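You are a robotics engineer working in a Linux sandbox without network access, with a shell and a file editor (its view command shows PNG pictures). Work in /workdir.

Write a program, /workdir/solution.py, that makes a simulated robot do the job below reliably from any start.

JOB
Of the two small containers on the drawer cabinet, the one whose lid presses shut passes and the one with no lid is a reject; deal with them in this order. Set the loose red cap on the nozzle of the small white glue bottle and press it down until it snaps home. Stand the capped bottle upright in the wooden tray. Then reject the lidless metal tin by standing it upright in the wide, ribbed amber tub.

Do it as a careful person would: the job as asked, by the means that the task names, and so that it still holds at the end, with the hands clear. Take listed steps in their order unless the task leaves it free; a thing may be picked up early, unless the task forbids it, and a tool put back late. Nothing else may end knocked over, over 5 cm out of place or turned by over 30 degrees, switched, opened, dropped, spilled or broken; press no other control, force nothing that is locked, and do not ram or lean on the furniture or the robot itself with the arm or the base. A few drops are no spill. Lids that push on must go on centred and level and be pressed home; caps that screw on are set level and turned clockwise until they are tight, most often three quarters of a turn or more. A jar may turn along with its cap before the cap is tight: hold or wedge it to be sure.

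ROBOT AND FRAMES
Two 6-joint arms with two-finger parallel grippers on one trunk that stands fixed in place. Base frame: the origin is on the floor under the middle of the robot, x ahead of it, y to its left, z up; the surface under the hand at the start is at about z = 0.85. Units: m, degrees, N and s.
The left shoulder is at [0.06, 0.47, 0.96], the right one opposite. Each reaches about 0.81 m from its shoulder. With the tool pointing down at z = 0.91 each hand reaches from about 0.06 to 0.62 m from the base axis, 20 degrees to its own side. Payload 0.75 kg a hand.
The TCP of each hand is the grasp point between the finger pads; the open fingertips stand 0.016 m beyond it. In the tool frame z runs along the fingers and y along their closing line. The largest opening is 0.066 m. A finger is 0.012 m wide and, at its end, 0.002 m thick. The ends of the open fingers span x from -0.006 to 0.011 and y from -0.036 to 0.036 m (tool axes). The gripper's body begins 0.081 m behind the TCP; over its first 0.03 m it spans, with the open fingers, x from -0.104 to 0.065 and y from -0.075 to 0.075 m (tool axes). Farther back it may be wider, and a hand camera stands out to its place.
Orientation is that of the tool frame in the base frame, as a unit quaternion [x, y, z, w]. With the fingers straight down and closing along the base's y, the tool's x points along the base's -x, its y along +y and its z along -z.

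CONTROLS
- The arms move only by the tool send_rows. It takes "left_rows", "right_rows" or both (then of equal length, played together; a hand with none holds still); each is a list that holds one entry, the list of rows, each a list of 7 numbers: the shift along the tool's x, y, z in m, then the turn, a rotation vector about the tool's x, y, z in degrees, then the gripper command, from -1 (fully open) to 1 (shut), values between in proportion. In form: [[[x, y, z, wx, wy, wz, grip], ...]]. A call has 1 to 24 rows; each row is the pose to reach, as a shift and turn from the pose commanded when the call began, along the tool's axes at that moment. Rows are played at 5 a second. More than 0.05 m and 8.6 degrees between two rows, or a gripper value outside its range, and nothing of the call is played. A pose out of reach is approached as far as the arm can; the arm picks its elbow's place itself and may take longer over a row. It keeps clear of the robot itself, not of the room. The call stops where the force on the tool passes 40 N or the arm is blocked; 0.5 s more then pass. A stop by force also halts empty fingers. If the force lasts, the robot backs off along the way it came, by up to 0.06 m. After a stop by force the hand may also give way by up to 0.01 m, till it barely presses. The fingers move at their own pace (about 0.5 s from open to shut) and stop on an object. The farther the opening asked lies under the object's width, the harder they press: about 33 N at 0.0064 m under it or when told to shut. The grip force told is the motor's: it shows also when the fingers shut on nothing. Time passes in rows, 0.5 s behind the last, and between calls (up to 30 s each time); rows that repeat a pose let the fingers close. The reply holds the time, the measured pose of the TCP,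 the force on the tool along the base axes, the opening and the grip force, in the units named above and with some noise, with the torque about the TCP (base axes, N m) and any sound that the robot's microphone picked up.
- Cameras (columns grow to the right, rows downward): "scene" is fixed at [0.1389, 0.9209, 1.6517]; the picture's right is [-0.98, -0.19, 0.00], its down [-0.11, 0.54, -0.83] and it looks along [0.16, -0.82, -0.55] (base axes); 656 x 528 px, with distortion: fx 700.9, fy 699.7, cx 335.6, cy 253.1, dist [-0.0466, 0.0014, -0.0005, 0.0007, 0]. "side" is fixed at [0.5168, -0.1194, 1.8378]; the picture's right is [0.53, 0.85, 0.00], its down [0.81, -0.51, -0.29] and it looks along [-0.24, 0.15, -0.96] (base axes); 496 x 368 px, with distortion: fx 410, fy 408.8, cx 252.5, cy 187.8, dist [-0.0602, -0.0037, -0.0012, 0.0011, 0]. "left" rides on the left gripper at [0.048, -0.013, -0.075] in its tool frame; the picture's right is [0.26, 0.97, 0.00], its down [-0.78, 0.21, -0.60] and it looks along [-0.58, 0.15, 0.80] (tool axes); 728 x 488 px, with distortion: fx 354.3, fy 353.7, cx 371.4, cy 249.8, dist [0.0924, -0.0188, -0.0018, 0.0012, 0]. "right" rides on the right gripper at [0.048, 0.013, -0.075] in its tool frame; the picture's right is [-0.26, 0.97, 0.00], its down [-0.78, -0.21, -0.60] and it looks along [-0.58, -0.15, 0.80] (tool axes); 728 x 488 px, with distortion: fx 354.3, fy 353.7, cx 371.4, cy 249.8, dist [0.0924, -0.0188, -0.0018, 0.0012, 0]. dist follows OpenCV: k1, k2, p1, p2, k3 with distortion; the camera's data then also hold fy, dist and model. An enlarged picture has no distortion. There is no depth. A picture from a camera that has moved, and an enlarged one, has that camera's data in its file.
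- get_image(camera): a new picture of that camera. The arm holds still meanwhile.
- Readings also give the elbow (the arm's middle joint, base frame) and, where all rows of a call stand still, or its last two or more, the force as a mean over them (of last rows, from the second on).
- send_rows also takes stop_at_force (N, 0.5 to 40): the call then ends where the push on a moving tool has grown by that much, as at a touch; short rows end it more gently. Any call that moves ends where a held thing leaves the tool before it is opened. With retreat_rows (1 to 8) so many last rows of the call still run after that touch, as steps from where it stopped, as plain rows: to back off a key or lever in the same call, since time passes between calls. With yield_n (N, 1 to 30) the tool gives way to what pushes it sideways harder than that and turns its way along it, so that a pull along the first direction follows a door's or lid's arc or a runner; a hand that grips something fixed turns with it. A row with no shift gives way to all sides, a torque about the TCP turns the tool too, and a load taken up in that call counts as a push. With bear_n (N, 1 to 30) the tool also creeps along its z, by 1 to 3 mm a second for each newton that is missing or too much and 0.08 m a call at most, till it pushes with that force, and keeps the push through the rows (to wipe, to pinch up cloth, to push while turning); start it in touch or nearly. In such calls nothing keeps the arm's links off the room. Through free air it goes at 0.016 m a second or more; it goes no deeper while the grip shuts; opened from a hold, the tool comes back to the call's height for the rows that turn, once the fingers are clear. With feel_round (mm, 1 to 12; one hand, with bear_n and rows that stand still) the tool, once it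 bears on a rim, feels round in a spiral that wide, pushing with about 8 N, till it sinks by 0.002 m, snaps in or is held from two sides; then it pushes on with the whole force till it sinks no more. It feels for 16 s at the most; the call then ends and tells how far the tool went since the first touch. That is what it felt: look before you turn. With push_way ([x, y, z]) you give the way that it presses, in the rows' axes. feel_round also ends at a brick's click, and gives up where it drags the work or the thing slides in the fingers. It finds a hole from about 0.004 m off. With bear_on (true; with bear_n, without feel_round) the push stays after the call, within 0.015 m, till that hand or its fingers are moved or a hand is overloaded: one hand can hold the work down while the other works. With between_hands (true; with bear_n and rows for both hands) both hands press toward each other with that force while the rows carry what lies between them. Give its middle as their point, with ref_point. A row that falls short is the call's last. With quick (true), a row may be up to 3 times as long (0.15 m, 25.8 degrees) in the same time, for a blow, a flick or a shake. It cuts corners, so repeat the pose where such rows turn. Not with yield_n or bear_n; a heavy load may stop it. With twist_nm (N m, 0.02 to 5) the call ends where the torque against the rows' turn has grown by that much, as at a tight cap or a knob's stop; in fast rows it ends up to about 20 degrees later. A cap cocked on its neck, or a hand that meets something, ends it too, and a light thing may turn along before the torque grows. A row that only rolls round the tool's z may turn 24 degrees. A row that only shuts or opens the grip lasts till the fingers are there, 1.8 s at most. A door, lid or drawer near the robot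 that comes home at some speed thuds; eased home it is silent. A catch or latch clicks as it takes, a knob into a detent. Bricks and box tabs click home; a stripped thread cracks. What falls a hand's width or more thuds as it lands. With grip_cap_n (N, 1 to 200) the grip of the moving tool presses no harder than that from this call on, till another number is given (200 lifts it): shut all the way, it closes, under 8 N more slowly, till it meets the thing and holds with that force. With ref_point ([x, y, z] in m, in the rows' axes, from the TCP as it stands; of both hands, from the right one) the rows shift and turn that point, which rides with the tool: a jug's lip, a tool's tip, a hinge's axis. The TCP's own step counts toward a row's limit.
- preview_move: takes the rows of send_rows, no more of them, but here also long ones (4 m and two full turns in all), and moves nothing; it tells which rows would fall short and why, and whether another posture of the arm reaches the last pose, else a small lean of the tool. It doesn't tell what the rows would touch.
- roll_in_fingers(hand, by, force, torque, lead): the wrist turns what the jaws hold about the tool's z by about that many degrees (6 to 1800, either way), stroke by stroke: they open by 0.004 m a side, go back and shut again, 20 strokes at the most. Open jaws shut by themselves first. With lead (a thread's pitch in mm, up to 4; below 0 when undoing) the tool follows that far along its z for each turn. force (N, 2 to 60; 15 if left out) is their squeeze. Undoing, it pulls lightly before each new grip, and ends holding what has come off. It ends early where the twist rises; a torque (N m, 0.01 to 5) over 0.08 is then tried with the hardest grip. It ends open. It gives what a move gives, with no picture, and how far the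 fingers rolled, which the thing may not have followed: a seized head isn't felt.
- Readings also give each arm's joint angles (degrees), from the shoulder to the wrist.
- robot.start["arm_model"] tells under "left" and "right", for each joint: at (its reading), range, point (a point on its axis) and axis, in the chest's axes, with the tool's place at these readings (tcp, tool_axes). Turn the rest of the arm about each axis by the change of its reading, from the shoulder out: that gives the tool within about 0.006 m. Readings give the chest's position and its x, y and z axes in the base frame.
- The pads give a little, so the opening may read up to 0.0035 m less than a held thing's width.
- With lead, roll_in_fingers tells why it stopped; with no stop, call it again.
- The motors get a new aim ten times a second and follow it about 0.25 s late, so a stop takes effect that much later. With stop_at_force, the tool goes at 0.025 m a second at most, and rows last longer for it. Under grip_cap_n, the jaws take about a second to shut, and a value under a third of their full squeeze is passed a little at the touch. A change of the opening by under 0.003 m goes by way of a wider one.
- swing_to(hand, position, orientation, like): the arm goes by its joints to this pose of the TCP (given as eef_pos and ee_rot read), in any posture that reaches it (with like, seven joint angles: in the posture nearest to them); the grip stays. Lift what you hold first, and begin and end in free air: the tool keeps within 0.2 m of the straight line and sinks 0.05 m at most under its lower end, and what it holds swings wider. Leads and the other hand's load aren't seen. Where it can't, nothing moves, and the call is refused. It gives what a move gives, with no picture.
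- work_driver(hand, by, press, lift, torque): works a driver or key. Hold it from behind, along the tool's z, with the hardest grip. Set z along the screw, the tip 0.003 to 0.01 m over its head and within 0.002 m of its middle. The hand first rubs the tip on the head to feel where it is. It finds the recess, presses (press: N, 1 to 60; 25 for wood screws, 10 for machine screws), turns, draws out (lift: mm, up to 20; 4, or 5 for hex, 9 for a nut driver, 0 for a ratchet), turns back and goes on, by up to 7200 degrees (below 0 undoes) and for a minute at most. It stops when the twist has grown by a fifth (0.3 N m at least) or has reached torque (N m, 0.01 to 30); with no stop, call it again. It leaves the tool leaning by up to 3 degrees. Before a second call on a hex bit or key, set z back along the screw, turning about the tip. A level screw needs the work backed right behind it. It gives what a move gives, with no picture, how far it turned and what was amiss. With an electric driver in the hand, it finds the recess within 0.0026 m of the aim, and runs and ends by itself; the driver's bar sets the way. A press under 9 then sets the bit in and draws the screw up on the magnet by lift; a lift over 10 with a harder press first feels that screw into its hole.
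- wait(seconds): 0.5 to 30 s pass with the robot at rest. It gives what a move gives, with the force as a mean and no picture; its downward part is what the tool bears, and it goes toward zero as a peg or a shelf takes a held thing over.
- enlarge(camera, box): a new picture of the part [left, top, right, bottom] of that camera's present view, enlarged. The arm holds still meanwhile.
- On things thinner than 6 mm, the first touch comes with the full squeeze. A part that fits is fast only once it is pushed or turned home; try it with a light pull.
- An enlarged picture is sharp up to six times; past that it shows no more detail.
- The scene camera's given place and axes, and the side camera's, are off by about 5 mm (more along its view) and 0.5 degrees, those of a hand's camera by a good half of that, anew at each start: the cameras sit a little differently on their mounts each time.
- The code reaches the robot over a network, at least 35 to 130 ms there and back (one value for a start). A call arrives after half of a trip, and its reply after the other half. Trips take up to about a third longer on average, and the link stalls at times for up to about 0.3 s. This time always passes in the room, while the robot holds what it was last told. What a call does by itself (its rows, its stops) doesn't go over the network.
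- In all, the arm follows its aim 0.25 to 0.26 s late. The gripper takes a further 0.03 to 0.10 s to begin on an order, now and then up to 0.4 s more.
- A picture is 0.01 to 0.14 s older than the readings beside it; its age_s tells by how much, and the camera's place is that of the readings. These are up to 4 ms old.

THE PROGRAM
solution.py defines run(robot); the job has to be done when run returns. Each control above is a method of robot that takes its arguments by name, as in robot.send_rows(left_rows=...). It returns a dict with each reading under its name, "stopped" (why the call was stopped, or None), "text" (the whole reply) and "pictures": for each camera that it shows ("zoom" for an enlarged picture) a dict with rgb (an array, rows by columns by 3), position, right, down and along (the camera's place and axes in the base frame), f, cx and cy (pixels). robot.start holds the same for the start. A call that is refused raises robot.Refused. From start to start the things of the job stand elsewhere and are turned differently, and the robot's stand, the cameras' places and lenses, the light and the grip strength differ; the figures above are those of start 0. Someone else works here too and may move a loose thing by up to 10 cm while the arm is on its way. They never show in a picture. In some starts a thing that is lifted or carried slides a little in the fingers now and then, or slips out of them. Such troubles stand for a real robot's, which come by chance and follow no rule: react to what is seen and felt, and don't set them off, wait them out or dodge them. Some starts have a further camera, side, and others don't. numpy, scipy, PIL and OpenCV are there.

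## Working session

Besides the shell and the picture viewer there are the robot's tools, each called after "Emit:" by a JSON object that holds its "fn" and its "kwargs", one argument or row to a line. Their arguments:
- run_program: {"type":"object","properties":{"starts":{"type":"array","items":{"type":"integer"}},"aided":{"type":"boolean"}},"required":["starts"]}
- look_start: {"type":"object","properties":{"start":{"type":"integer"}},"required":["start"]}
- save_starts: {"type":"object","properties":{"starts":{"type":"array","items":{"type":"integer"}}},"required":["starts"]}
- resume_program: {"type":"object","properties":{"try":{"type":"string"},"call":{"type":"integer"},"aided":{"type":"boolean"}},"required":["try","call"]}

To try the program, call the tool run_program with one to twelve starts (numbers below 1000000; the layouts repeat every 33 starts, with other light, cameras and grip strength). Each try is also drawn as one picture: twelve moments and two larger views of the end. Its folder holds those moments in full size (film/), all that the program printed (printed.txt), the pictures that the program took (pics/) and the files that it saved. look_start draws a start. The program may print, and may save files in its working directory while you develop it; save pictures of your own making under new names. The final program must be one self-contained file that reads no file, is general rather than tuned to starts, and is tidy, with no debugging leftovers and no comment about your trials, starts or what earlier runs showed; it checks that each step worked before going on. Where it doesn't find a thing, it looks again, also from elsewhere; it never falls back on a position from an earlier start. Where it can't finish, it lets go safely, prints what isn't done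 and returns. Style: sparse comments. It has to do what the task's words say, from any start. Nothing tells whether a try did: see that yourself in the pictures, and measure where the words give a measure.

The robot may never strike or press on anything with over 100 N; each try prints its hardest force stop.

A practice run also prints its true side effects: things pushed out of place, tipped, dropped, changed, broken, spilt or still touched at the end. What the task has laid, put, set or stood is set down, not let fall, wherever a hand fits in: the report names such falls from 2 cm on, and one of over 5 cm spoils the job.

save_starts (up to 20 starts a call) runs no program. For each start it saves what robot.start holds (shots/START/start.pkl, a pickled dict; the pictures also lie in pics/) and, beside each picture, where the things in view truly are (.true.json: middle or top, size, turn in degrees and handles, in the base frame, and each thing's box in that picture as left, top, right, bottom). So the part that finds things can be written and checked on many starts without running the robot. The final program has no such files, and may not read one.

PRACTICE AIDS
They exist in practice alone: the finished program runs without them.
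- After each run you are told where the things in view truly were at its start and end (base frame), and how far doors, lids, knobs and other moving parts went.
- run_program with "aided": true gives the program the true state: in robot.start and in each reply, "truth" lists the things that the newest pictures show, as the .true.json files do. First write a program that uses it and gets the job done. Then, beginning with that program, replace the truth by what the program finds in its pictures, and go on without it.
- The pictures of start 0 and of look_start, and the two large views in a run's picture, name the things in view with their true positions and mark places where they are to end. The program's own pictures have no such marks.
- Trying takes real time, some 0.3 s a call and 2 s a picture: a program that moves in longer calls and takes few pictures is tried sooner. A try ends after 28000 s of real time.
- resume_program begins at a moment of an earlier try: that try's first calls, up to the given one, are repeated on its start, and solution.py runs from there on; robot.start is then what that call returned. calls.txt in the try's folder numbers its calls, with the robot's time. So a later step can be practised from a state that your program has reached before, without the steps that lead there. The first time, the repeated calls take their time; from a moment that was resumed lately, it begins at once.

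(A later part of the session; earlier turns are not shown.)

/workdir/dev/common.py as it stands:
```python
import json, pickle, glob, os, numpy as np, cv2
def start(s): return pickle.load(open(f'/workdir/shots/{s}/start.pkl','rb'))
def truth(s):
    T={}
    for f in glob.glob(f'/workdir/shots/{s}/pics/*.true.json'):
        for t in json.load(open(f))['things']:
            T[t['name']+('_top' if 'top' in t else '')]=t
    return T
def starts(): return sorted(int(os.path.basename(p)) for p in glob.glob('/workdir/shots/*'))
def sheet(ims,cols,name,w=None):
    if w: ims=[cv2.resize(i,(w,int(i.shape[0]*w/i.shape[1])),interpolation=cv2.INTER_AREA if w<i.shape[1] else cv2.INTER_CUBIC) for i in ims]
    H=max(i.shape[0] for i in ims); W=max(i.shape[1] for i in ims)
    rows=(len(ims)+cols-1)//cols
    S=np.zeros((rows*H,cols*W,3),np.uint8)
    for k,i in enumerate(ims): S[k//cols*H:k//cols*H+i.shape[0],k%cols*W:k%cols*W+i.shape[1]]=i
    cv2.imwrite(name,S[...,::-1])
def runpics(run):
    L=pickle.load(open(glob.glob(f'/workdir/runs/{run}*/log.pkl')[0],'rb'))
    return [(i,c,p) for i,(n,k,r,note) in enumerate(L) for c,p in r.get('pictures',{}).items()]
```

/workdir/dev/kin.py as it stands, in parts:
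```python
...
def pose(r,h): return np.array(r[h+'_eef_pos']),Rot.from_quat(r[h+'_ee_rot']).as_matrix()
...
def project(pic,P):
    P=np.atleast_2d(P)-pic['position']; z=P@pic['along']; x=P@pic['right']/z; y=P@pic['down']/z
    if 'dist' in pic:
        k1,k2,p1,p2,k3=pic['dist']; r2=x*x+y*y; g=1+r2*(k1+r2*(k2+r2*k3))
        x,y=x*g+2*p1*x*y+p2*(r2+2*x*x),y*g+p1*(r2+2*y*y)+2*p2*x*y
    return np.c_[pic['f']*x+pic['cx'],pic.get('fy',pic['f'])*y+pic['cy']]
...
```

View /workdir/v/a.png

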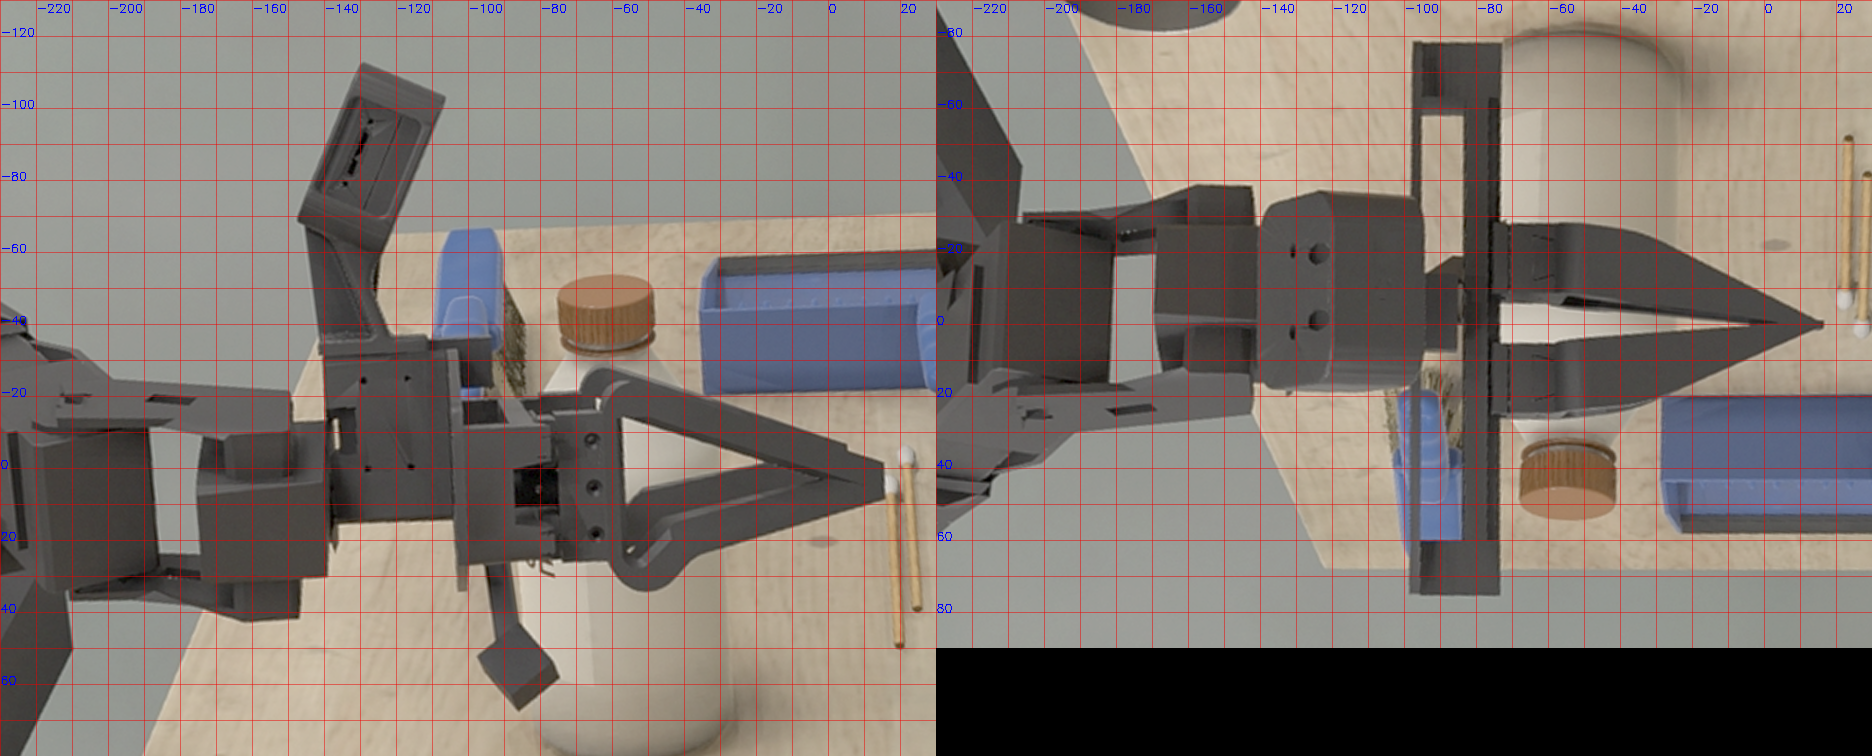

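```bash
cd /workdir
cd dev; cat > col.py <<'E'
from common import *; from kin import *
np.set_printoptions(precision=2,suppress=True,linewidth=200)
out={}
for s in starts():
    d=start(s); T=truth(s)
    for cam in ['scene','side']:
        pic=d['pictures'][cam]; L=np.log(cv2.GaussianBlur(pic['rgb'].astype(np.float32),(0,0),0.7)+4); F=np.dstack([L[...,0]-L[...,1],L[...,2]-L[...,1],L[...,1]])
        def at(P):
            uv=np.round(project(pic,P)).astype(int); ok=(uv>=0).all(1)&(uv[:,0]<F.shape[1])&(uv[:,1]<F.shape[0]); return F[uv[ok,1],uv[ok,0]]
        g=np.array([[x,y,.85] for x in np.arange(.33,.7,.01) for y in np.arange(-.25,.15,.01)]); ref=np.median(at(g),0)
        out.setdefault(('wood',cam),[]).append(ref)
        c=lambda n:np.array(T[n].get('centre',T[n].get('top')))
        tw=pic['position']-c('wax tub_top'); tw[2]=0; tw/=np.linalg.norm(tw)
        for n,P in [('cap',c('nozzle cap')),('bottle',c('labelled thin-glue bottle')+[0,0,.005]),('label',c('labelled thin-glue bottle')-[0,0,.04]),('tin_in',c('swab tin')+[0,0,.05]),('tin_out',c('swab tin')-[0,0,.03]),('tub_in',c('wax tub_top')+[0,0,.1]),('tub_out',c('wax tub_top')+tw*.09+[0,0,.06]),('tray',c('wooden tray_top'))]:
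            out.setdefault((n,cam),[]).append(np.median(at(P+np.random.randn(20,3)*.001),0)-ref)
    for cam in ['left','right']:
        L=np.log(d['pictures'][cam]['rgb'][60:200,200:520].astype(np.float32)+4).reshape(-1,3); out.setdefault(('wood',cam),[]).append(np.median(np.c_[L[:,0]-L[:,1],L[:,2]-L[:,1],L[:,1]],0))
for k,v in sorted(out.items()): print(k,*np.percentile(v,[5,50,95],axis=0).T)
for i,c,p in runpics('005'):
    if c=='zoom' and i<6:
        L=np.log(p['rgb'].astype(np.float32)+4).reshape(-1,3); print(np.median(np.c_[L[:,0]-L[:,1],L[:,2]-L[:,1],L[:,1]],0))
print(out['wood','scene'][11])
E
python3 col.py
```

```text
('bottle', 'scene') [-0.16 -0.12 -0.08] [0.14 0.21 0.26] [-0.03  0.13  0.4 ]
('bottle', 'side') [-0.12 -0.11 -0.07] [0.13 0.18 0.22] [-0.15  0.02  0.26]
('cap', 'scene') [-0.02  0.39  0.82] [-0.09  0.01  0.18] [-1.29 -0.56  0.13]
('cap', 'side') [-0.06  0.21  0.48] [0.01 0.06 0.19] [-0.76 -0.3   0.04]
('label', 'scene') [-0.13 -0.06  0.08] [-0.04  0.09  0.2 ] [-0.34 -0.09  0.17]
('label', 'side') [-0.12 -0.1  -0.07] [0.11 0.16 0.21] [-0.77 -0.05  0.22]
('tin_in', 'scene') [-0.14 -0.09 -0.06] [0.07 0.12 0.19] [-1.17 -0.96 -0.82]
('tin_in', 'side') [-0.12 -0.1  -0.07] [0.08 0.13 0.17] [-1.4  -1.1  -0.34]
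('tin_out', 'scene') [-0.05 -0.01  0.01] [-0.05 -0.01  0.08] [-0.53 -0.41 -0.25]
('tin_out', 'side') [-0.13 -0.1   0.01] [-0.04  0.15  0.19] [-0.53 -0.35  0.01]
('tray', 'scene') [0.08 0.12 0.14] [-0.11 -0.09 -0.01] [-0.15 -0.04  0.15]
('tray', 'side') [0.11 0.14 0.16] [-0.13 -0.11 -0.1 ] [-0.2  -0.13  0.01]
('tub_in', 'scene') [0.15 0.22 0.3 ] [-0.29 -0.21 -0.09] [-1.62 -1.01 -0.62]
('tub_in', 'side') [0.14 0.16 0.19] [-0.13 -0.1  -0.07] [-0.79 -0.63 -0.53]
('tub_out', 'scene') [0.03 0.07 0.09] [-0.32 -0.28 -0.19] [-0.86 -0.54 -0.36]
('tub_out', 'side') [0.04 0.06 0.08] [-0.27 -0.23 -0.19] [-0.65 -0.47 -0.28]
('wood', 'left') [0.06 0.1  0.21] [-0.28 -0.19 -0.12] [4.7  4.91 5.26]
('wood', 'right') [0.06 0.12 0.18] [-0.26 -0.2  -0.06] [4.91 5.07 5.31]
('wood', 'scene') [0.08 0.14 0.23] [-0.35 -0.24 -0.15] [4.71 4.97 5.12]
('wood', 'side') [0.06 0.13 0.17] [-0.24 -0.21 -0.14] [4.89 5.02 5.11]
[ 0.14 -0.24  4.7 ]
[ 0.12 -0.22  4.62]
[ 0.2  -0.43  4.45]
[ 0.21 -0.3   4.78]
[ 0.14 -0.24  4.89]
[ 0.19 -0.3   4.72]
```

```bash
cd /workdir/dev; cat > fing.py <<'E'
from common import *; from kin import *
np.set_printoptions(precision=2,suppress=True,linewidth=200)
ims=[]
for cam in ('left','right'):
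    d=start(5); pic=d['pictures'][cam]; p,R=pose(d,cam)
    print(R.T@(pic['position']-p)*1e3,[list(np.round(R.T@pic[k],4)) for k in ('right','down','along')])
    im=(255*(pic['rgb']/255.)**.5).astype(np.uint8)
    for sy in (-1,1):
        for a,b in [((-3.5,33,16),(8.5,33,16)),((-3.5,33,16),(-26.5,39,-55)),((8.5,33,16),(31.5,39,-55))]:
            P=np.linspace(a,b,40)*[1,sy,1]*1e-3
            for u,v in project(pic,p+P@R.T):
                if abs(u)<2000 and abs(v)<2000: cv2.circle(im,(int(u),int(v)),1,(255,0,0),-1)
    ims.append(im)
sheet(ims,2,'../v/a.png',w=950)
E
python3 fing.py
```

```text
[ 48.65 -13.6  -74.88] [[np.float64(0.2563), np.float64(0.9666), np.float64(0.0013)], [np.float64(-0.7753), np.float64(0.2064), np.float64(-0.5968)], [np.float64(-0.5771), np.float64(0.152), np.float64(0.8023)]]
[ 48.02  13.89 -75.03] [[np.float64(-0.256), np.float64(0.9666), np.float64(0.0022)], [np.float64(-0.7747), np.float64(-0.2038), np.float64(-0.5987)], [np.float64(-0.5782), np.float64(-0.1549), np.float64(0.8011)]]
```

View /workdir/v/a.png

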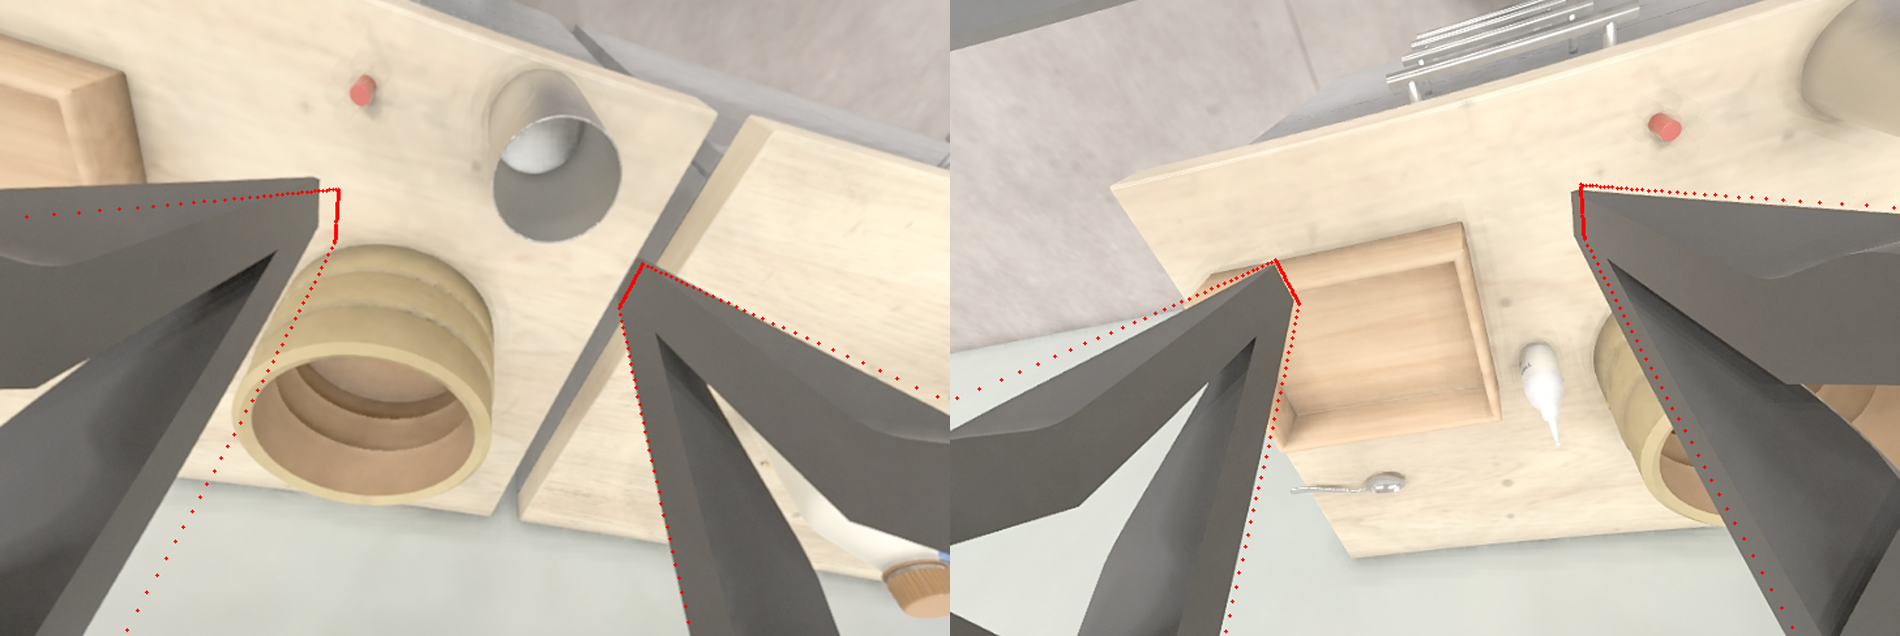

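```bash
cd /workdir; mkdir -p src; cat > src/a_geom.py <<'E'
"""Cap the glue bottle, stand it in the tray, then stand the open tin in the tub."""
import cv2
import numpy as np
from scipy.ndimage import maximum_filter
from scipy.spatial.transform import Rotation

MM = 1e-3
TABLE = 0.85
UP = np.array([0.0, 0.0, 1.0])
SIDE = {"left": -1, "right": 1}


class Trouble(Exception):
    """A step cannot be finished."""


# ---------------------------------------------------------------- geometry

def unit(v):
    return v / np.maximum(np.linalg.norm(v, axis=-1, keepdims=True), 1e-12)


def turn(vector):
    return Rotation.from_rotvec(vector).as_matrix()


def rotvec(R):
    return Rotation.from_matrix(R).as_rotvec()


def rot_y(a):
    c, s = np.cos(a), np.sin(a)
    return np.array([[c, 0, s], [0, 1, 0], [-s, 0, c]])


def rot_z(a):
    c, s = np.cos(a), np.sin(a)
    return np.array([[c, -s, 0], [s, c, 0], [0, 0, 1]])


def angle(a, b):
    return np.degrees(np.arccos(np.clip(unit(a) @ unit(b), -1, 1)))


def align(a, b):
    """The smallest rotation that takes direction a to direction b."""
    return turn(unit(np.cross(a, b)) * np.radians(angle(a, b)))


def pointing(yaw, tilt):
    """Tool axes with a level closing line, leaning from straight down toward yaw (degrees)."""
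    return rot_z(np.radians(yaw)) @ rot_y(np.radians(180 - tilt))


class Pose:
    def __init__(self, p, R=None):
        self.p = np.array(p, float)
        self.R = np.eye(3) if R is None else R

    def __mul__(self, other):
        return Pose(self.p + self.R @ other.p, self.R @ other.R)

    def __call__(self, points):
        return self.p + np.asarray(points, float) @ self.R.T

    def inv(self):
        return Pose(-self.R.T @ self.p, self.R.T)

    def shifted(self, shift):
        return Pose(self.p + shift, self.R)

    def turned(self, R, about):
        return Pose(about + R @ (self.p - about), R @ self.R)

    def toward(self, other, t):
        return Pose(self.p + t * (other.p - self.p), turn(t * rotvec(other.R @ self.R.T)) @ self.R)

    def gap(self, other):
        return np.linalg.norm(other.p - self.p), np.degrees(np.linalg.norm(rotvec(other.R @ self.R.T)))

    @property
    def axis(self):
        return self.R[:, 2]


# ---------------------------------------------------------------- the robot's shape

UPPER_ARM, FOREARM, WRIST_TO_TCP = np.array([0.05955, 0, 0.3]), 0.3, 0.1997
JOINT_LOW = np.array([-170, -95, 6, -170, -100, -170])
JOINT_HIGH = np.array([170, 68, 170, 170, 120, 170])
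FULL_OPEN = 0.066


def shoulder(hand):
    return np.array([0.06, -0.47 * SIDE[hand], 0.96])


def forward(hand, joints):
    """Tool pose, elbow and wrist for six joint angles."""
    q, s = np.radians(joints), SIDE[hand]
    R = rot_z(s * q[0]) @ rot_y(q[1])
    elbow = shoulder(hand) + R @ UPPER_ARM
    R = R @ rot_y(q[2])
    wrist = elbow + FOREARM * R[:, 2]
    R = R @ rot_z(s * q[3]) @ rot_y(q[4]) @ rot_z(s * q[5])
    return Pose(wrist + WRIST_TO_TCP * R[:, 2], R), elbow, wrist


def inverse(hand, tool, near=None):
    """Elbow-up joint angles for a tool pose, or None beyond reach."""
    s, upper = SIDE[hand], np.linalg.norm(UPPER_ARM)
    w = tool.p - WRIST_TO_TCP * tool.axis - shoulder(hand)
    d = np.linalg.norm(w)
    if not 0.1 < d < upper + FOREARM - 1e-4:
        return None
    waist, line = np.arctan2(w[1], w[0]), np.arctan2(np.hypot(w[0], w[1]), w[2])
    lift = line - np.arccos((upper ** 2 + d * d - FOREARM ** 2) / (2 * upper * d))
    lift -= np.arctan2(UPPER_ARM[0], UPPER_ARM[2])
    fore = line + np.arccos((FOREARM ** 2 + d * d - upper ** 2) / (2 * FOREARM * d))
    M = (rot_z(waist) @ rot_y(fore)).T @ tool.R
    options = [np.degrees([s * waist, lift, fore - lift, s * np.arctan2(k * M[1, 2], k * M[0, 2]),
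                           k * np.arccos(np.clip(M[2, 2], -1, 1)), s * np.arctan2(k * M[2, 1], -k * M[2, 0])])
               for k in (1, -1)]
    return options[0] if near is None else min(options, key=lambda q: np.abs(q - near).sum())


def block(x, y, z):
    return np.array([[a, b, c] for a in x for b in y for c in z], float)


def hand_parts(hand, opening):
    """Eight corners for each convex part of the hand, fingers first, in the tool frame."""
    half, eye = opening / MM / 2, 13 * SIDE[hand]
    parts = []
    for s in (-1, 1):
        tip = block((-3.5, 8.5), (s * half, s * (half + 2)), (16,))
        root = block((-25, 30), (s * (half + 4), s * (half + 27)), (-50,))
        parts.append(np.stack([tip, root], 1).reshape(8, 3))
    parts += [block((-27, 32), (s * (half + 5), s * (half + 28)), (-50, -75)) for s in (-1, 1)]
    parts += [block((-20, 30), (-77, 77), (-75, -105)), block((25, 67), (eye - 11, eye + 11), (-74, -98)),
              block((-36, 28), (-27, 27), (-105, -140)), block((-32, 32), (-32, 32), (-140, -230)),
              block((-113, -36), (-27, 27), (-106, -148))]
    return np.array(parts) * MM


def hand_points(hand, opening):
    """Points that cover the hand's surface."""
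    points = []
    for k, part in enumerate(hand_parts(hand, opening)):
        c = part.reshape(2, 2, 2, 3)
        spans = [np.ptp(c, axis=i).max() for i in range(3)]
        t = [np.linspace(0, 1, int(span / (0.009 if k < 2 else 0.016)) + 2) for span in spans]
        w = [np.c_[1 - u, u] for u in t]
        grid = np.einsum("ai,bj,ck,ijkx->abcx", *w, c)
        skin = np.ones(grid.shape[:3], bool)
        skin[1:-1, 1:-1, 1:-1] = False
        points.append(grid[skin])
    return np.vstack(points)


def arm_balls(hand, joints):
    """Centres and radii of balls that cover the arm up to the wrist."""
    _, elbow, wrist = forward(hand, joints)
    t = np.linspace(0, 1, 11)[:, None]
    centres = np.vstack([shoulder(hand) + t * (elbow - shoulder(hand)), elbow + t * (wrist - elbow)])
    return centres, np.r_[np.full(9, 0.05), np.full(4, 0.07), np.full(9, 0.045)]
E
cat > src/b_shapes.py <<'E'


# ---------------------------------------------------------------- the things' shapes

class Round:
    """A solid of revolution about z, standing on z = 0; profile and rings are (r, z) in mm."""

    def __init__(self, name, profile, rings, skip=(0, 0)):
        self.name = name
        self.profile = np.array(profile, float) * MM
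        self.rings = np.array(rings, float) * MM
        self.radius, self.height = self.profile.max(0)
        length = np.r_[0, np.cumsum(np.linalg.norm(np.diff(self.profile, axis=0), axis=1))]
        at = (np.arange(48) + 0.5) / 48 * length[-1]
        line = lambda s: np.c_[np.interp(s, length, self.profile[:, 0]), np.interp(s, length, self.profile[:, 1])]
        slope = unit(line(at + 0.2 * MM) - line(at - 0.2 * MM))
        keep = ~((line(at)[:, 1] > skip[0] * MM) & (line(at)[:, 1] < skip[1] * MM))
        self.side, self.side_normal = line(at)[keep], np.c_[slope[:, 1], -slope[:, 0]][keep]

    def width_at(self, z):
        return np.interp(z, self.profile[:, 1], self.profile[:, 0])

    def distance(self, points):
        """Roughly how far points (own frame) lie outside the solid; negative inside."""
        r, z = np.hypot(points[..., 0], points[..., 1]), points[..., 2]
        out, over = r - self.width_at(z), np.maximum(z - self.height, -z)
        return np.where((out > 0) & (over > 0), np.hypot(out, over), np.maximum(out, over))

    def edges(self, eye):
        """Points on the outline and the rims as seen from eye, each with the normal of its plane of sight."""
        d, bearing = np.hypot(eye[0], eye[1]) + 1e-9, np.arctan2(eye[1], eye[0])
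        (r, z), (nr, nz) = self.side.T, self.side_normal.T
        cos = (nr * r - nz * (eye[2] - z)) / (np.maximum(nr, 1e-6) * d)
        ok = np.abs(cos) < 0.98
        points, normals = [], []
        for s in (-1, 1):
            a = bearing + s * np.arccos(cos[ok])
            points.append(np.c_[r[ok] * np.cos(a), r[ok] * np.sin(a), z[ok]])
            normals.append(np.c_[nr[ok] * np.cos(a), nr[ok] * np.sin(a), nz[ok]])
        for radius, height in self.rings:
            a = np.linspace(0, 2 * np.pi, int(np.clip(48 * radius / self.radius, 12, 48)), endpoint=False)
            ring = np.c_[radius * np.cos(a), radius * np.sin(a), np.full(len(a), height)]
            points.append(ring)
            normals.append(unit(np.cross(np.c_[-np.sin(a), np.cos(a), 0 * a], ring - eye)))
        return np.vstack(points), np.vstack(normals)

    def hull(self):
        a = np.linspace(0, 2 * np.pi, 12, endpoint=False)
        z = np.linspace(0, self.height, int(self.height / 0.015) + 2)
        r = self.width_at(z)[:, None]
        return np.stack([r * np.cos(a), r * np.sin(a), z[:, None] + 0 * a], -1).reshape(-1, 3)


class Tray:
    name, half, height, wall, floor = "tray", np.array([0.085, 0.105]), 0.05, 0.009, 0.008
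    radius = 0.135

    def distance(self, points):
        side, z = np.abs(points[..., :2]) - self.half, points[..., 2]
        out = np.where(side.max(-1) > 0, np.linalg.norm(np.maximum(side, 0), axis=-1), side.max(-1))
        off, over = np.maximum(out, -out - self.wall), z - self.height
        walls = np.where((off > 0) & (over > 0), np.hypot(off, over), np.maximum(off, over))
        return np.minimum(walls, np.maximum(out, z - self.floor))

    def edges(self, eye):
        points, ways = [], []
        t = np.linspace(-0.9, 0.9, 14)
        for (a, b), z in ((self.half, self.height - MM), (self.half - self.wall, self.height - MM), (self.half, 0)):
            for s in (-1, 1):
                points += [np.c_[t * a, s * b + 0 * t, z + 0 * t], np.c_[s * a + 0 * t, t * b, z + 0 * t]]
                ways += [np.tile([1, 0, 0], (14, 1)), np.tile([0, 1, 0], (14, 1))]
        points = np.vstack(points)
        return points, unit(np.cross(np.vstack(ways), points - eye))

    def hull(self):
        return block((-self.half[0], self.half[0]), (-self.half[1], self.half[1]), (0, self.height))


CAP = Round("cap", [(6, 0), (6, 24)], [(6, 0), (5.9, 24)])
BOTTLE = Round("bottle", [(14.5, 0), (16.2, 3), (16.2, 42), (15.3, 48), (12.5, 56), (7, 66), (6.8, 67), (6.8, 74),
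                          (3, 78), (1.5, 104)], [(15.5, 1), (16.3, 37.6), (6.8, 74), (1.5, 104)])
TIN = Round("tin", [(29.5, 0), (31.8, 3), (31.8, 100)], [(31, 1), (31.5, 100)])
TUB = Round("tub", [(86, 0), (91, 12), (91, 85), (88, 112), (85, 115)], [(88, 3), (88, 112), (76, 115)])
TRAY = Tray()
E
cat > src/c_view.py <<'E'


# ---------------------------------------------------------------- pictures

class View:
    """An undistorted picture with its camera pose (x right, y down, z along)."""

    def __init__(self, picture, wood=None):
        rgb = picture["rgb"]
        self.f, self.centre = picture["f"], np.array([picture["cx"], picture["cy"]])
        self.size = np.array(rgb.shape[1::-1])
        self.open = np.ones(rgb.shape[:2], np.uint8)
        self.raw = np.array([[self.f, 0, self.centre[0]], [0, picture.get("fy", self.f), self.centre[1]], [0, 0, 1]])
        self.dist = np.array(picture.get("dist", np.zeros(5)), float)
        if self.dist.any():
            K = self.raw.copy()
            K[1, 1] = self.f
            maps = cv2.initUndistortRectifyMap(self.raw, self.dist, None, K, tuple(self.size), cv2.CV_32FC1)
            rgb = cv2.remap(rgb, *maps, cv2.INTER_CUBIC, borderMode=cv2.BORDER_REPLICATE)
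            self.open = cv2.remap(self.open, *maps, cv2.INTER_NEAREST)
        self.rgb = rgb
        u, _, v = np.linalg.svd(np.c_[picture["right"], picture["down"], picture["along"]])
        self.pose = Pose(picture["position"], u @ v)
        log = np.log(cv2.GaussianBlur(rgb.astype(np.float32), (0, 0), 0.7) + 8)
        self.colour = np.dstack([log[..., 0] - log[..., 1], log[..., 2] - log[..., 1], log[..., 1]])
        self.wood = self.wood_colour() if wood is None else wood

    def wood_colour(self):
        """Median colour of the bench top, against which all other colours are judged."""
        c = self.colour[::3, ::3].reshape(-1, 3)
        c = c[(c[:, 2] > 4.3) & (c[:, 0] > 0.02) & (c[:, 0] < 0.3) & (c[:, 1] < -0.08) & (c[:, 1] > -0.45)]
        if len(c) < 300:
            return np.array([0.13, -0.21, 4.95])
        counts, a, b = np.histogram2d(c[:, 0], c[:, 1], 37, [(0, 0.37), (-0.45, -0.08)])
        i, j = np.unravel_index(cv2.GaussianBlur(counts, (0, 0), 1.5).argmax(), counts.shape)
        return np.median(c[np.hypot(c[:, 0] - a[i], c[:, 1] - b[j]) < 0.05], axis=0)

    def project(self, points):
        c = (points - self.pose.p) @ self.pose.R
        depth = c[..., 2:]
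        return np.where(depth > 0.004, self.f * c[..., :2] / np.maximum(depth, 0.004) + self.centre, -1e4)

    def sample(self, image, pixels):
        flat = pixels.reshape(-1, 2).astype(np.float32)
        flat = np.pad(flat, ((0, -len(flat) % 512 or 512), (0, 0))).reshape(-1, 512, 2)
        out = cv2.remap(image, flat, None, cv2.INTER_LINEAR, borderMode=cv2.BORDER_REPLICATE)
        return out.reshape(-1, *image.shape[2:])[:pixels.size // 2].reshape(*pixels.shape[:-1], *image.shape[2:])

    def sees(self, pixels):
        inside = ((pixels > 2) & (pixels < self.size - 3)).all(-1)
        at = np.clip(np.rint(pixels).astype(int), 0, self.size - 1)
        return inside & (self.open[at[..., 1], at[..., 0]] > 0)

    def hide(self, corners, margin):
        """Mask the convex body with these corners, grown by margin metres."""
        depth = (corners - self.pose.p) @ self.pose.axis
        front, back = corners[depth > 0.006], corners[depth <= 0.006]
        if not len(front):
            return
        da, db = depth[depth > 0.006][:, None], depth[depth <= 0.006][None]
        cut = front[:, None] + (back[None] - front[:, None]) * ((da - 0.005) / (da - db))[..., None]
        pixels = np.clip(self.project(np.vstack([front, cut.reshape(-1, 3)])), -2e4, 2e4)
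        hull = cv2.convexHull(np.rint(pixels).astype(np.int32))
        cv2.fillConvexPoly(self.open, hull, 0)
        cv2.polylines(self.open, [hull], True, 0, int(np.clip(2 * margin * self.f / depth.max(), 1, 200)))

    def box_round(self, points):
        """The box in the camera's own picture that holds these points."""
        c = (points - self.pose.p) @ self.pose.R
        c[:, :2] = np.clip(c[:, :2] / np.maximum(c[:, 2:], 0.01), -1.2, 1.2)
        c[:, 2] = 1
        pixels = cv2.projectPoints(c, np.zeros(3), np.zeros(3), self.raw, self.dist)[0][:, 0]
        low, high = pixels.min(0), pixels.max(0)
        half = np.minimum(np.maximum((high - low) / 2, self.size / 13), self.size / 2)
        middle = np.clip((low + high) / 2, half, self.size - half)
        return [int(v) for v in (*np.ceil(middle - half), *np.floor(middle + half))]

    def find_edges(self, pixels, normals, reach):
        """Offset along each normal of the likeliest colour edge within reach pixels, and its strength."""
        step = max(0.5, reach / 14)
        n = int(np.ceil(reach / step)) + 2
        across = np.arange(-n, n + 1) * step
        along = np.array([-2, -1, 0, 1, 2]) * min(max(0.8, step), 2.0)
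        tangents = normals[:, ::-1] * [1, -1]
        at = (pixels[:, None, None] + across[None, :, None, None] * normals[:, None, None]
              + along[None, None, :, None] * tangents[:, None, None])
        strip = self.sample(self.colour, at).mean(2) * [2.5, 2.5, 1]
        k = 1 if step >= 0.9 else 2
        padded = np.pad(strip, ((0, 0), (k, k), (0, 0)), "edge")
        jump = np.linalg.norm(padded[:, 2 * k:] - padded[:, :-2 * k], axis=2)
        left, mid, right = jump[:, :-2], jump[:, 1:-1], jump[:, 2:]
        merit = np.where((mid >= left) & (mid >= right), np.minimum(mid, 0.5), 0)
        best = (merit * np.exp(-0.5 * (across[1:-1] / (0.75 * reach)) ** 2)).argmax(1)
        i = np.arange(len(pixels))
        l, m, r = left[i, best], mid[i, best], right[i, best]
        offset = across[1:-1][best] + step * np.clip(0.5 * (l - r) / np.minimum(l - 2 * m + r, -1e-9), -1, 1)
        return offset, merit[i, best]


def hidden(points, eye, things):
    """Which points lie behind one of the (shape, pose) things as seen from eye."""
    out = np.zeros(len(points), bool)
    ways = unit(eye - points)
    for shape, pose in things:
        middle = pose([0, 0, shape.height / 2])
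        span = np.hypot(shape.radius, shape.height / 2)
        far = ((middle - points) * ways).sum(1)[:, None] + np.linspace(-span, span, 48)
        way = pose.inv()(points[:, None] + far[..., None] * ways[:, None])
        out |= ((shape.distance(way) < -0.02 * shape.radius) & (far > 0.05 * span)).any(1)
    return out


def outline(view, shape, pose, others):
    """Visible model edges: points, their pixels and their normals in the picture."""
    points, normals = shape.edges(pose.inv()(view.pose.p))
    points, normals = pose(points), unit((normals @ pose.R.T @ view.pose.R)[:, :2])
    pixels = view.project(points)
    own = ~hidden(points, view.pose.p, [(shape, pose)])
    keep = own & view.sees(pixels) & ~hidden(points, view.pose.p, others)
    return points[keep], pixels[keep], normals[keep], keep.sum() / max(own.sum(), 1)


class Fit:
    """A fitted pose; support is the share of the visible edges that the picture bears out."""

    def __init__(self, pose, support=0.0, seen=0.0, info=None):
        self.pose, self.support, self.seen, self.info = pose, support, seen, info


def refine(view, shape, pose, shift, lean, slack, others=(), pivot=None):
    """Fit a pose to the picture's edges from slack metres off; shift (m) and lean (degrees) are its 1-sigma freedom."""
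    pivot = np.array([0, 0, shape.height / 2]) if pivot is None else pivot
    first, scale = pose, view.f / max((pose(pivot) - view.pose.p) @ view.pose.axis, 0.02)
    prior = np.diag(1 / np.r_[np.broadcast_to(shift, 3), np.radians(np.broadcast_to(lean, 3))] ** 2)
    fine = float(np.clip(0.3 * MM * scale, 1.2, 3.0))
    for reach in np.r_[np.geomspace(max(slack * scale, 2 * fine), 2 * fine, 6), 2 * fine, 1.5 * fine]:
        points, pixels, normals, seen = outline(view, shape, pose, others)
        if len(points) < 12:
            return Fit(first)
        offset, strength = view.find_edges(pixels, normals, reach)
        c, centre = (points - view.pose.p) @ view.pose.R, pose(pivot)
        slope = view.f / c[:, 2:] * np.c_[normals, -(normals * c[:, :2]).sum(1) / c[:, 2]] @ view.pose.R.T
        J = np.c_[slope, np.cross(points - centre, slope)]
        done = np.r_[centre - first(pivot), rotvec(pose.R @ first.R.T)]
        trust, step = np.clip((strength - 0.02) / 0.12, 0, 1), np.zeros(6)
        for width in (1.5, 1.0, 0.7, 0.5):
            w = trust * np.maximum(1 - ((offset - J @ step) / (width * reach)) ** 2, 0) ** 2 / (0.4 * reach) ** 2
            info = (J.T * w) @ J + prior
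            step = np.linalg.solve(info, J.T @ (w * offset) - prior @ done)
        pose = pose.turned(turn(step[3:]), centre).shifted(step[:3])
    close = np.abs(offset - J @ step) < 0.7 * fine
    return Fit(pose, float((close * np.clip((strength - 0.02) / 0.06, 0, 1)).mean()), seen, info)
E
cat > dev/build.sh <<'E'
cd /workdir; cat src/[a-z]_*.py > dev/sol.py
E
sh dev/build.sh; cat > dev/viz.py <<'E'
from common import *
import sol
from sol import *
np.set_printoptions(precision=2,suppress=True,linewidth=200)
NAMES={'cap':('nozzle cap',.012),'bottle':('labelled thin-glue bottle',.052),'tin':('swab tin',.05),'tub':('wax tub_top',.012),'tray':('wooden tray_top',.008)}
SH={s.name:s for s in (CAP,BOTTLE,TIN,TUB,TRAY)}
def tpose(T,n):
    t=T[NAMES[n][0]]; return Pose([*t.get('centre',t.get('top'))[:2],.85])
def tdict(lst): return {t['name']+('_top' if 'top' in t else ''):t for t in lst}
def draw(view,items,k=1,crop=None,size=500,mask=True):
    im=view.rgb.copy(); o=np.zeros(2)
    if mask: im[view.open==0]=im[view.open==0]//2+np.array([0,0,70],np.uint8)
    if crop is not None:
        px=view.project(crop[1](crop[0].hull())); c=(px.min(0)+px.max(0))/2; h=np.ptp(px,axis=0).max()*.62+3; k=size/2/h; o=c-h
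        im=cv2.warpAffine(im,np.array([[k,0,-k*o[0]],[0,k,-k*o[1]]]),(size,size),flags=cv2.INTER_CUBIC)
    elif k!=1: im=cv2.warpAffine(im,np.array([[k,0,0],[0,k,0]],float),tuple((view.size*k).astype(int)),flags=cv2.INTER_CUBIC)
    for sh,pose,*col in items:
        for u,v in (outline(view,sh,pose,[])[1]-o)*k: cv2.circle(im,(int(u*16),int(v*16)),18,col[0] if col else (0,255,0),-1,cv2.LINE_AA,4)
    return im
def loadlog(run): return pickle.load(open(sorted(glob.glob(f'/workdir/runs/{run}*/log.pkl'))[0],'rb'))
def rpose(r,h): return Pose(r[h+'_eef_pos'],Rotation.from_quat(r[h+'_ee_rot']).as_matrix())
E
cd dev; python3 -c "
from viz import *
L=loadlog('005'); T=tdict(L[0][2]['truth']); ims=[]
for i,n in zip(range(1,6),['bottle','tin','tub','tray','cap']):
    v=View(L[i][2]['pictures']['zoom']); p=tpose(T,n)
    f=refine(v,SH[n],p,[.02,.02,.02],[.5,.5,3 if n=='tray' else .01],.012); print(n,(f.pose.p-p.p)*1e3,f.support,f.seen)
    ims.append(draw(v,[(SH[n],f.pose)],crop=(SH[n],f.pose),size=640))
v=View(L[0][2]['pictures']['left']); ims.append(draw(v,[(SH[n],tpose(T,n)) for n in SH],k=640/728))
sheet(ims,3,'../v/a.png')"
```

```text
bottle [ 10.2  -19.49  13.52] 0.5314865789212933 1.0
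tin [  9.73 -11.3    4.34] 0.8506140604564855 1.0
tub [ 8.56 -6.34  4.25] 0.4438596184126426 1.0
tray [ 7.5  -5.97  2.61] 0.5074976930028381 1.0
cap [-4.5  -3.85 -4.67] 0.3123891871158606 1.0
```

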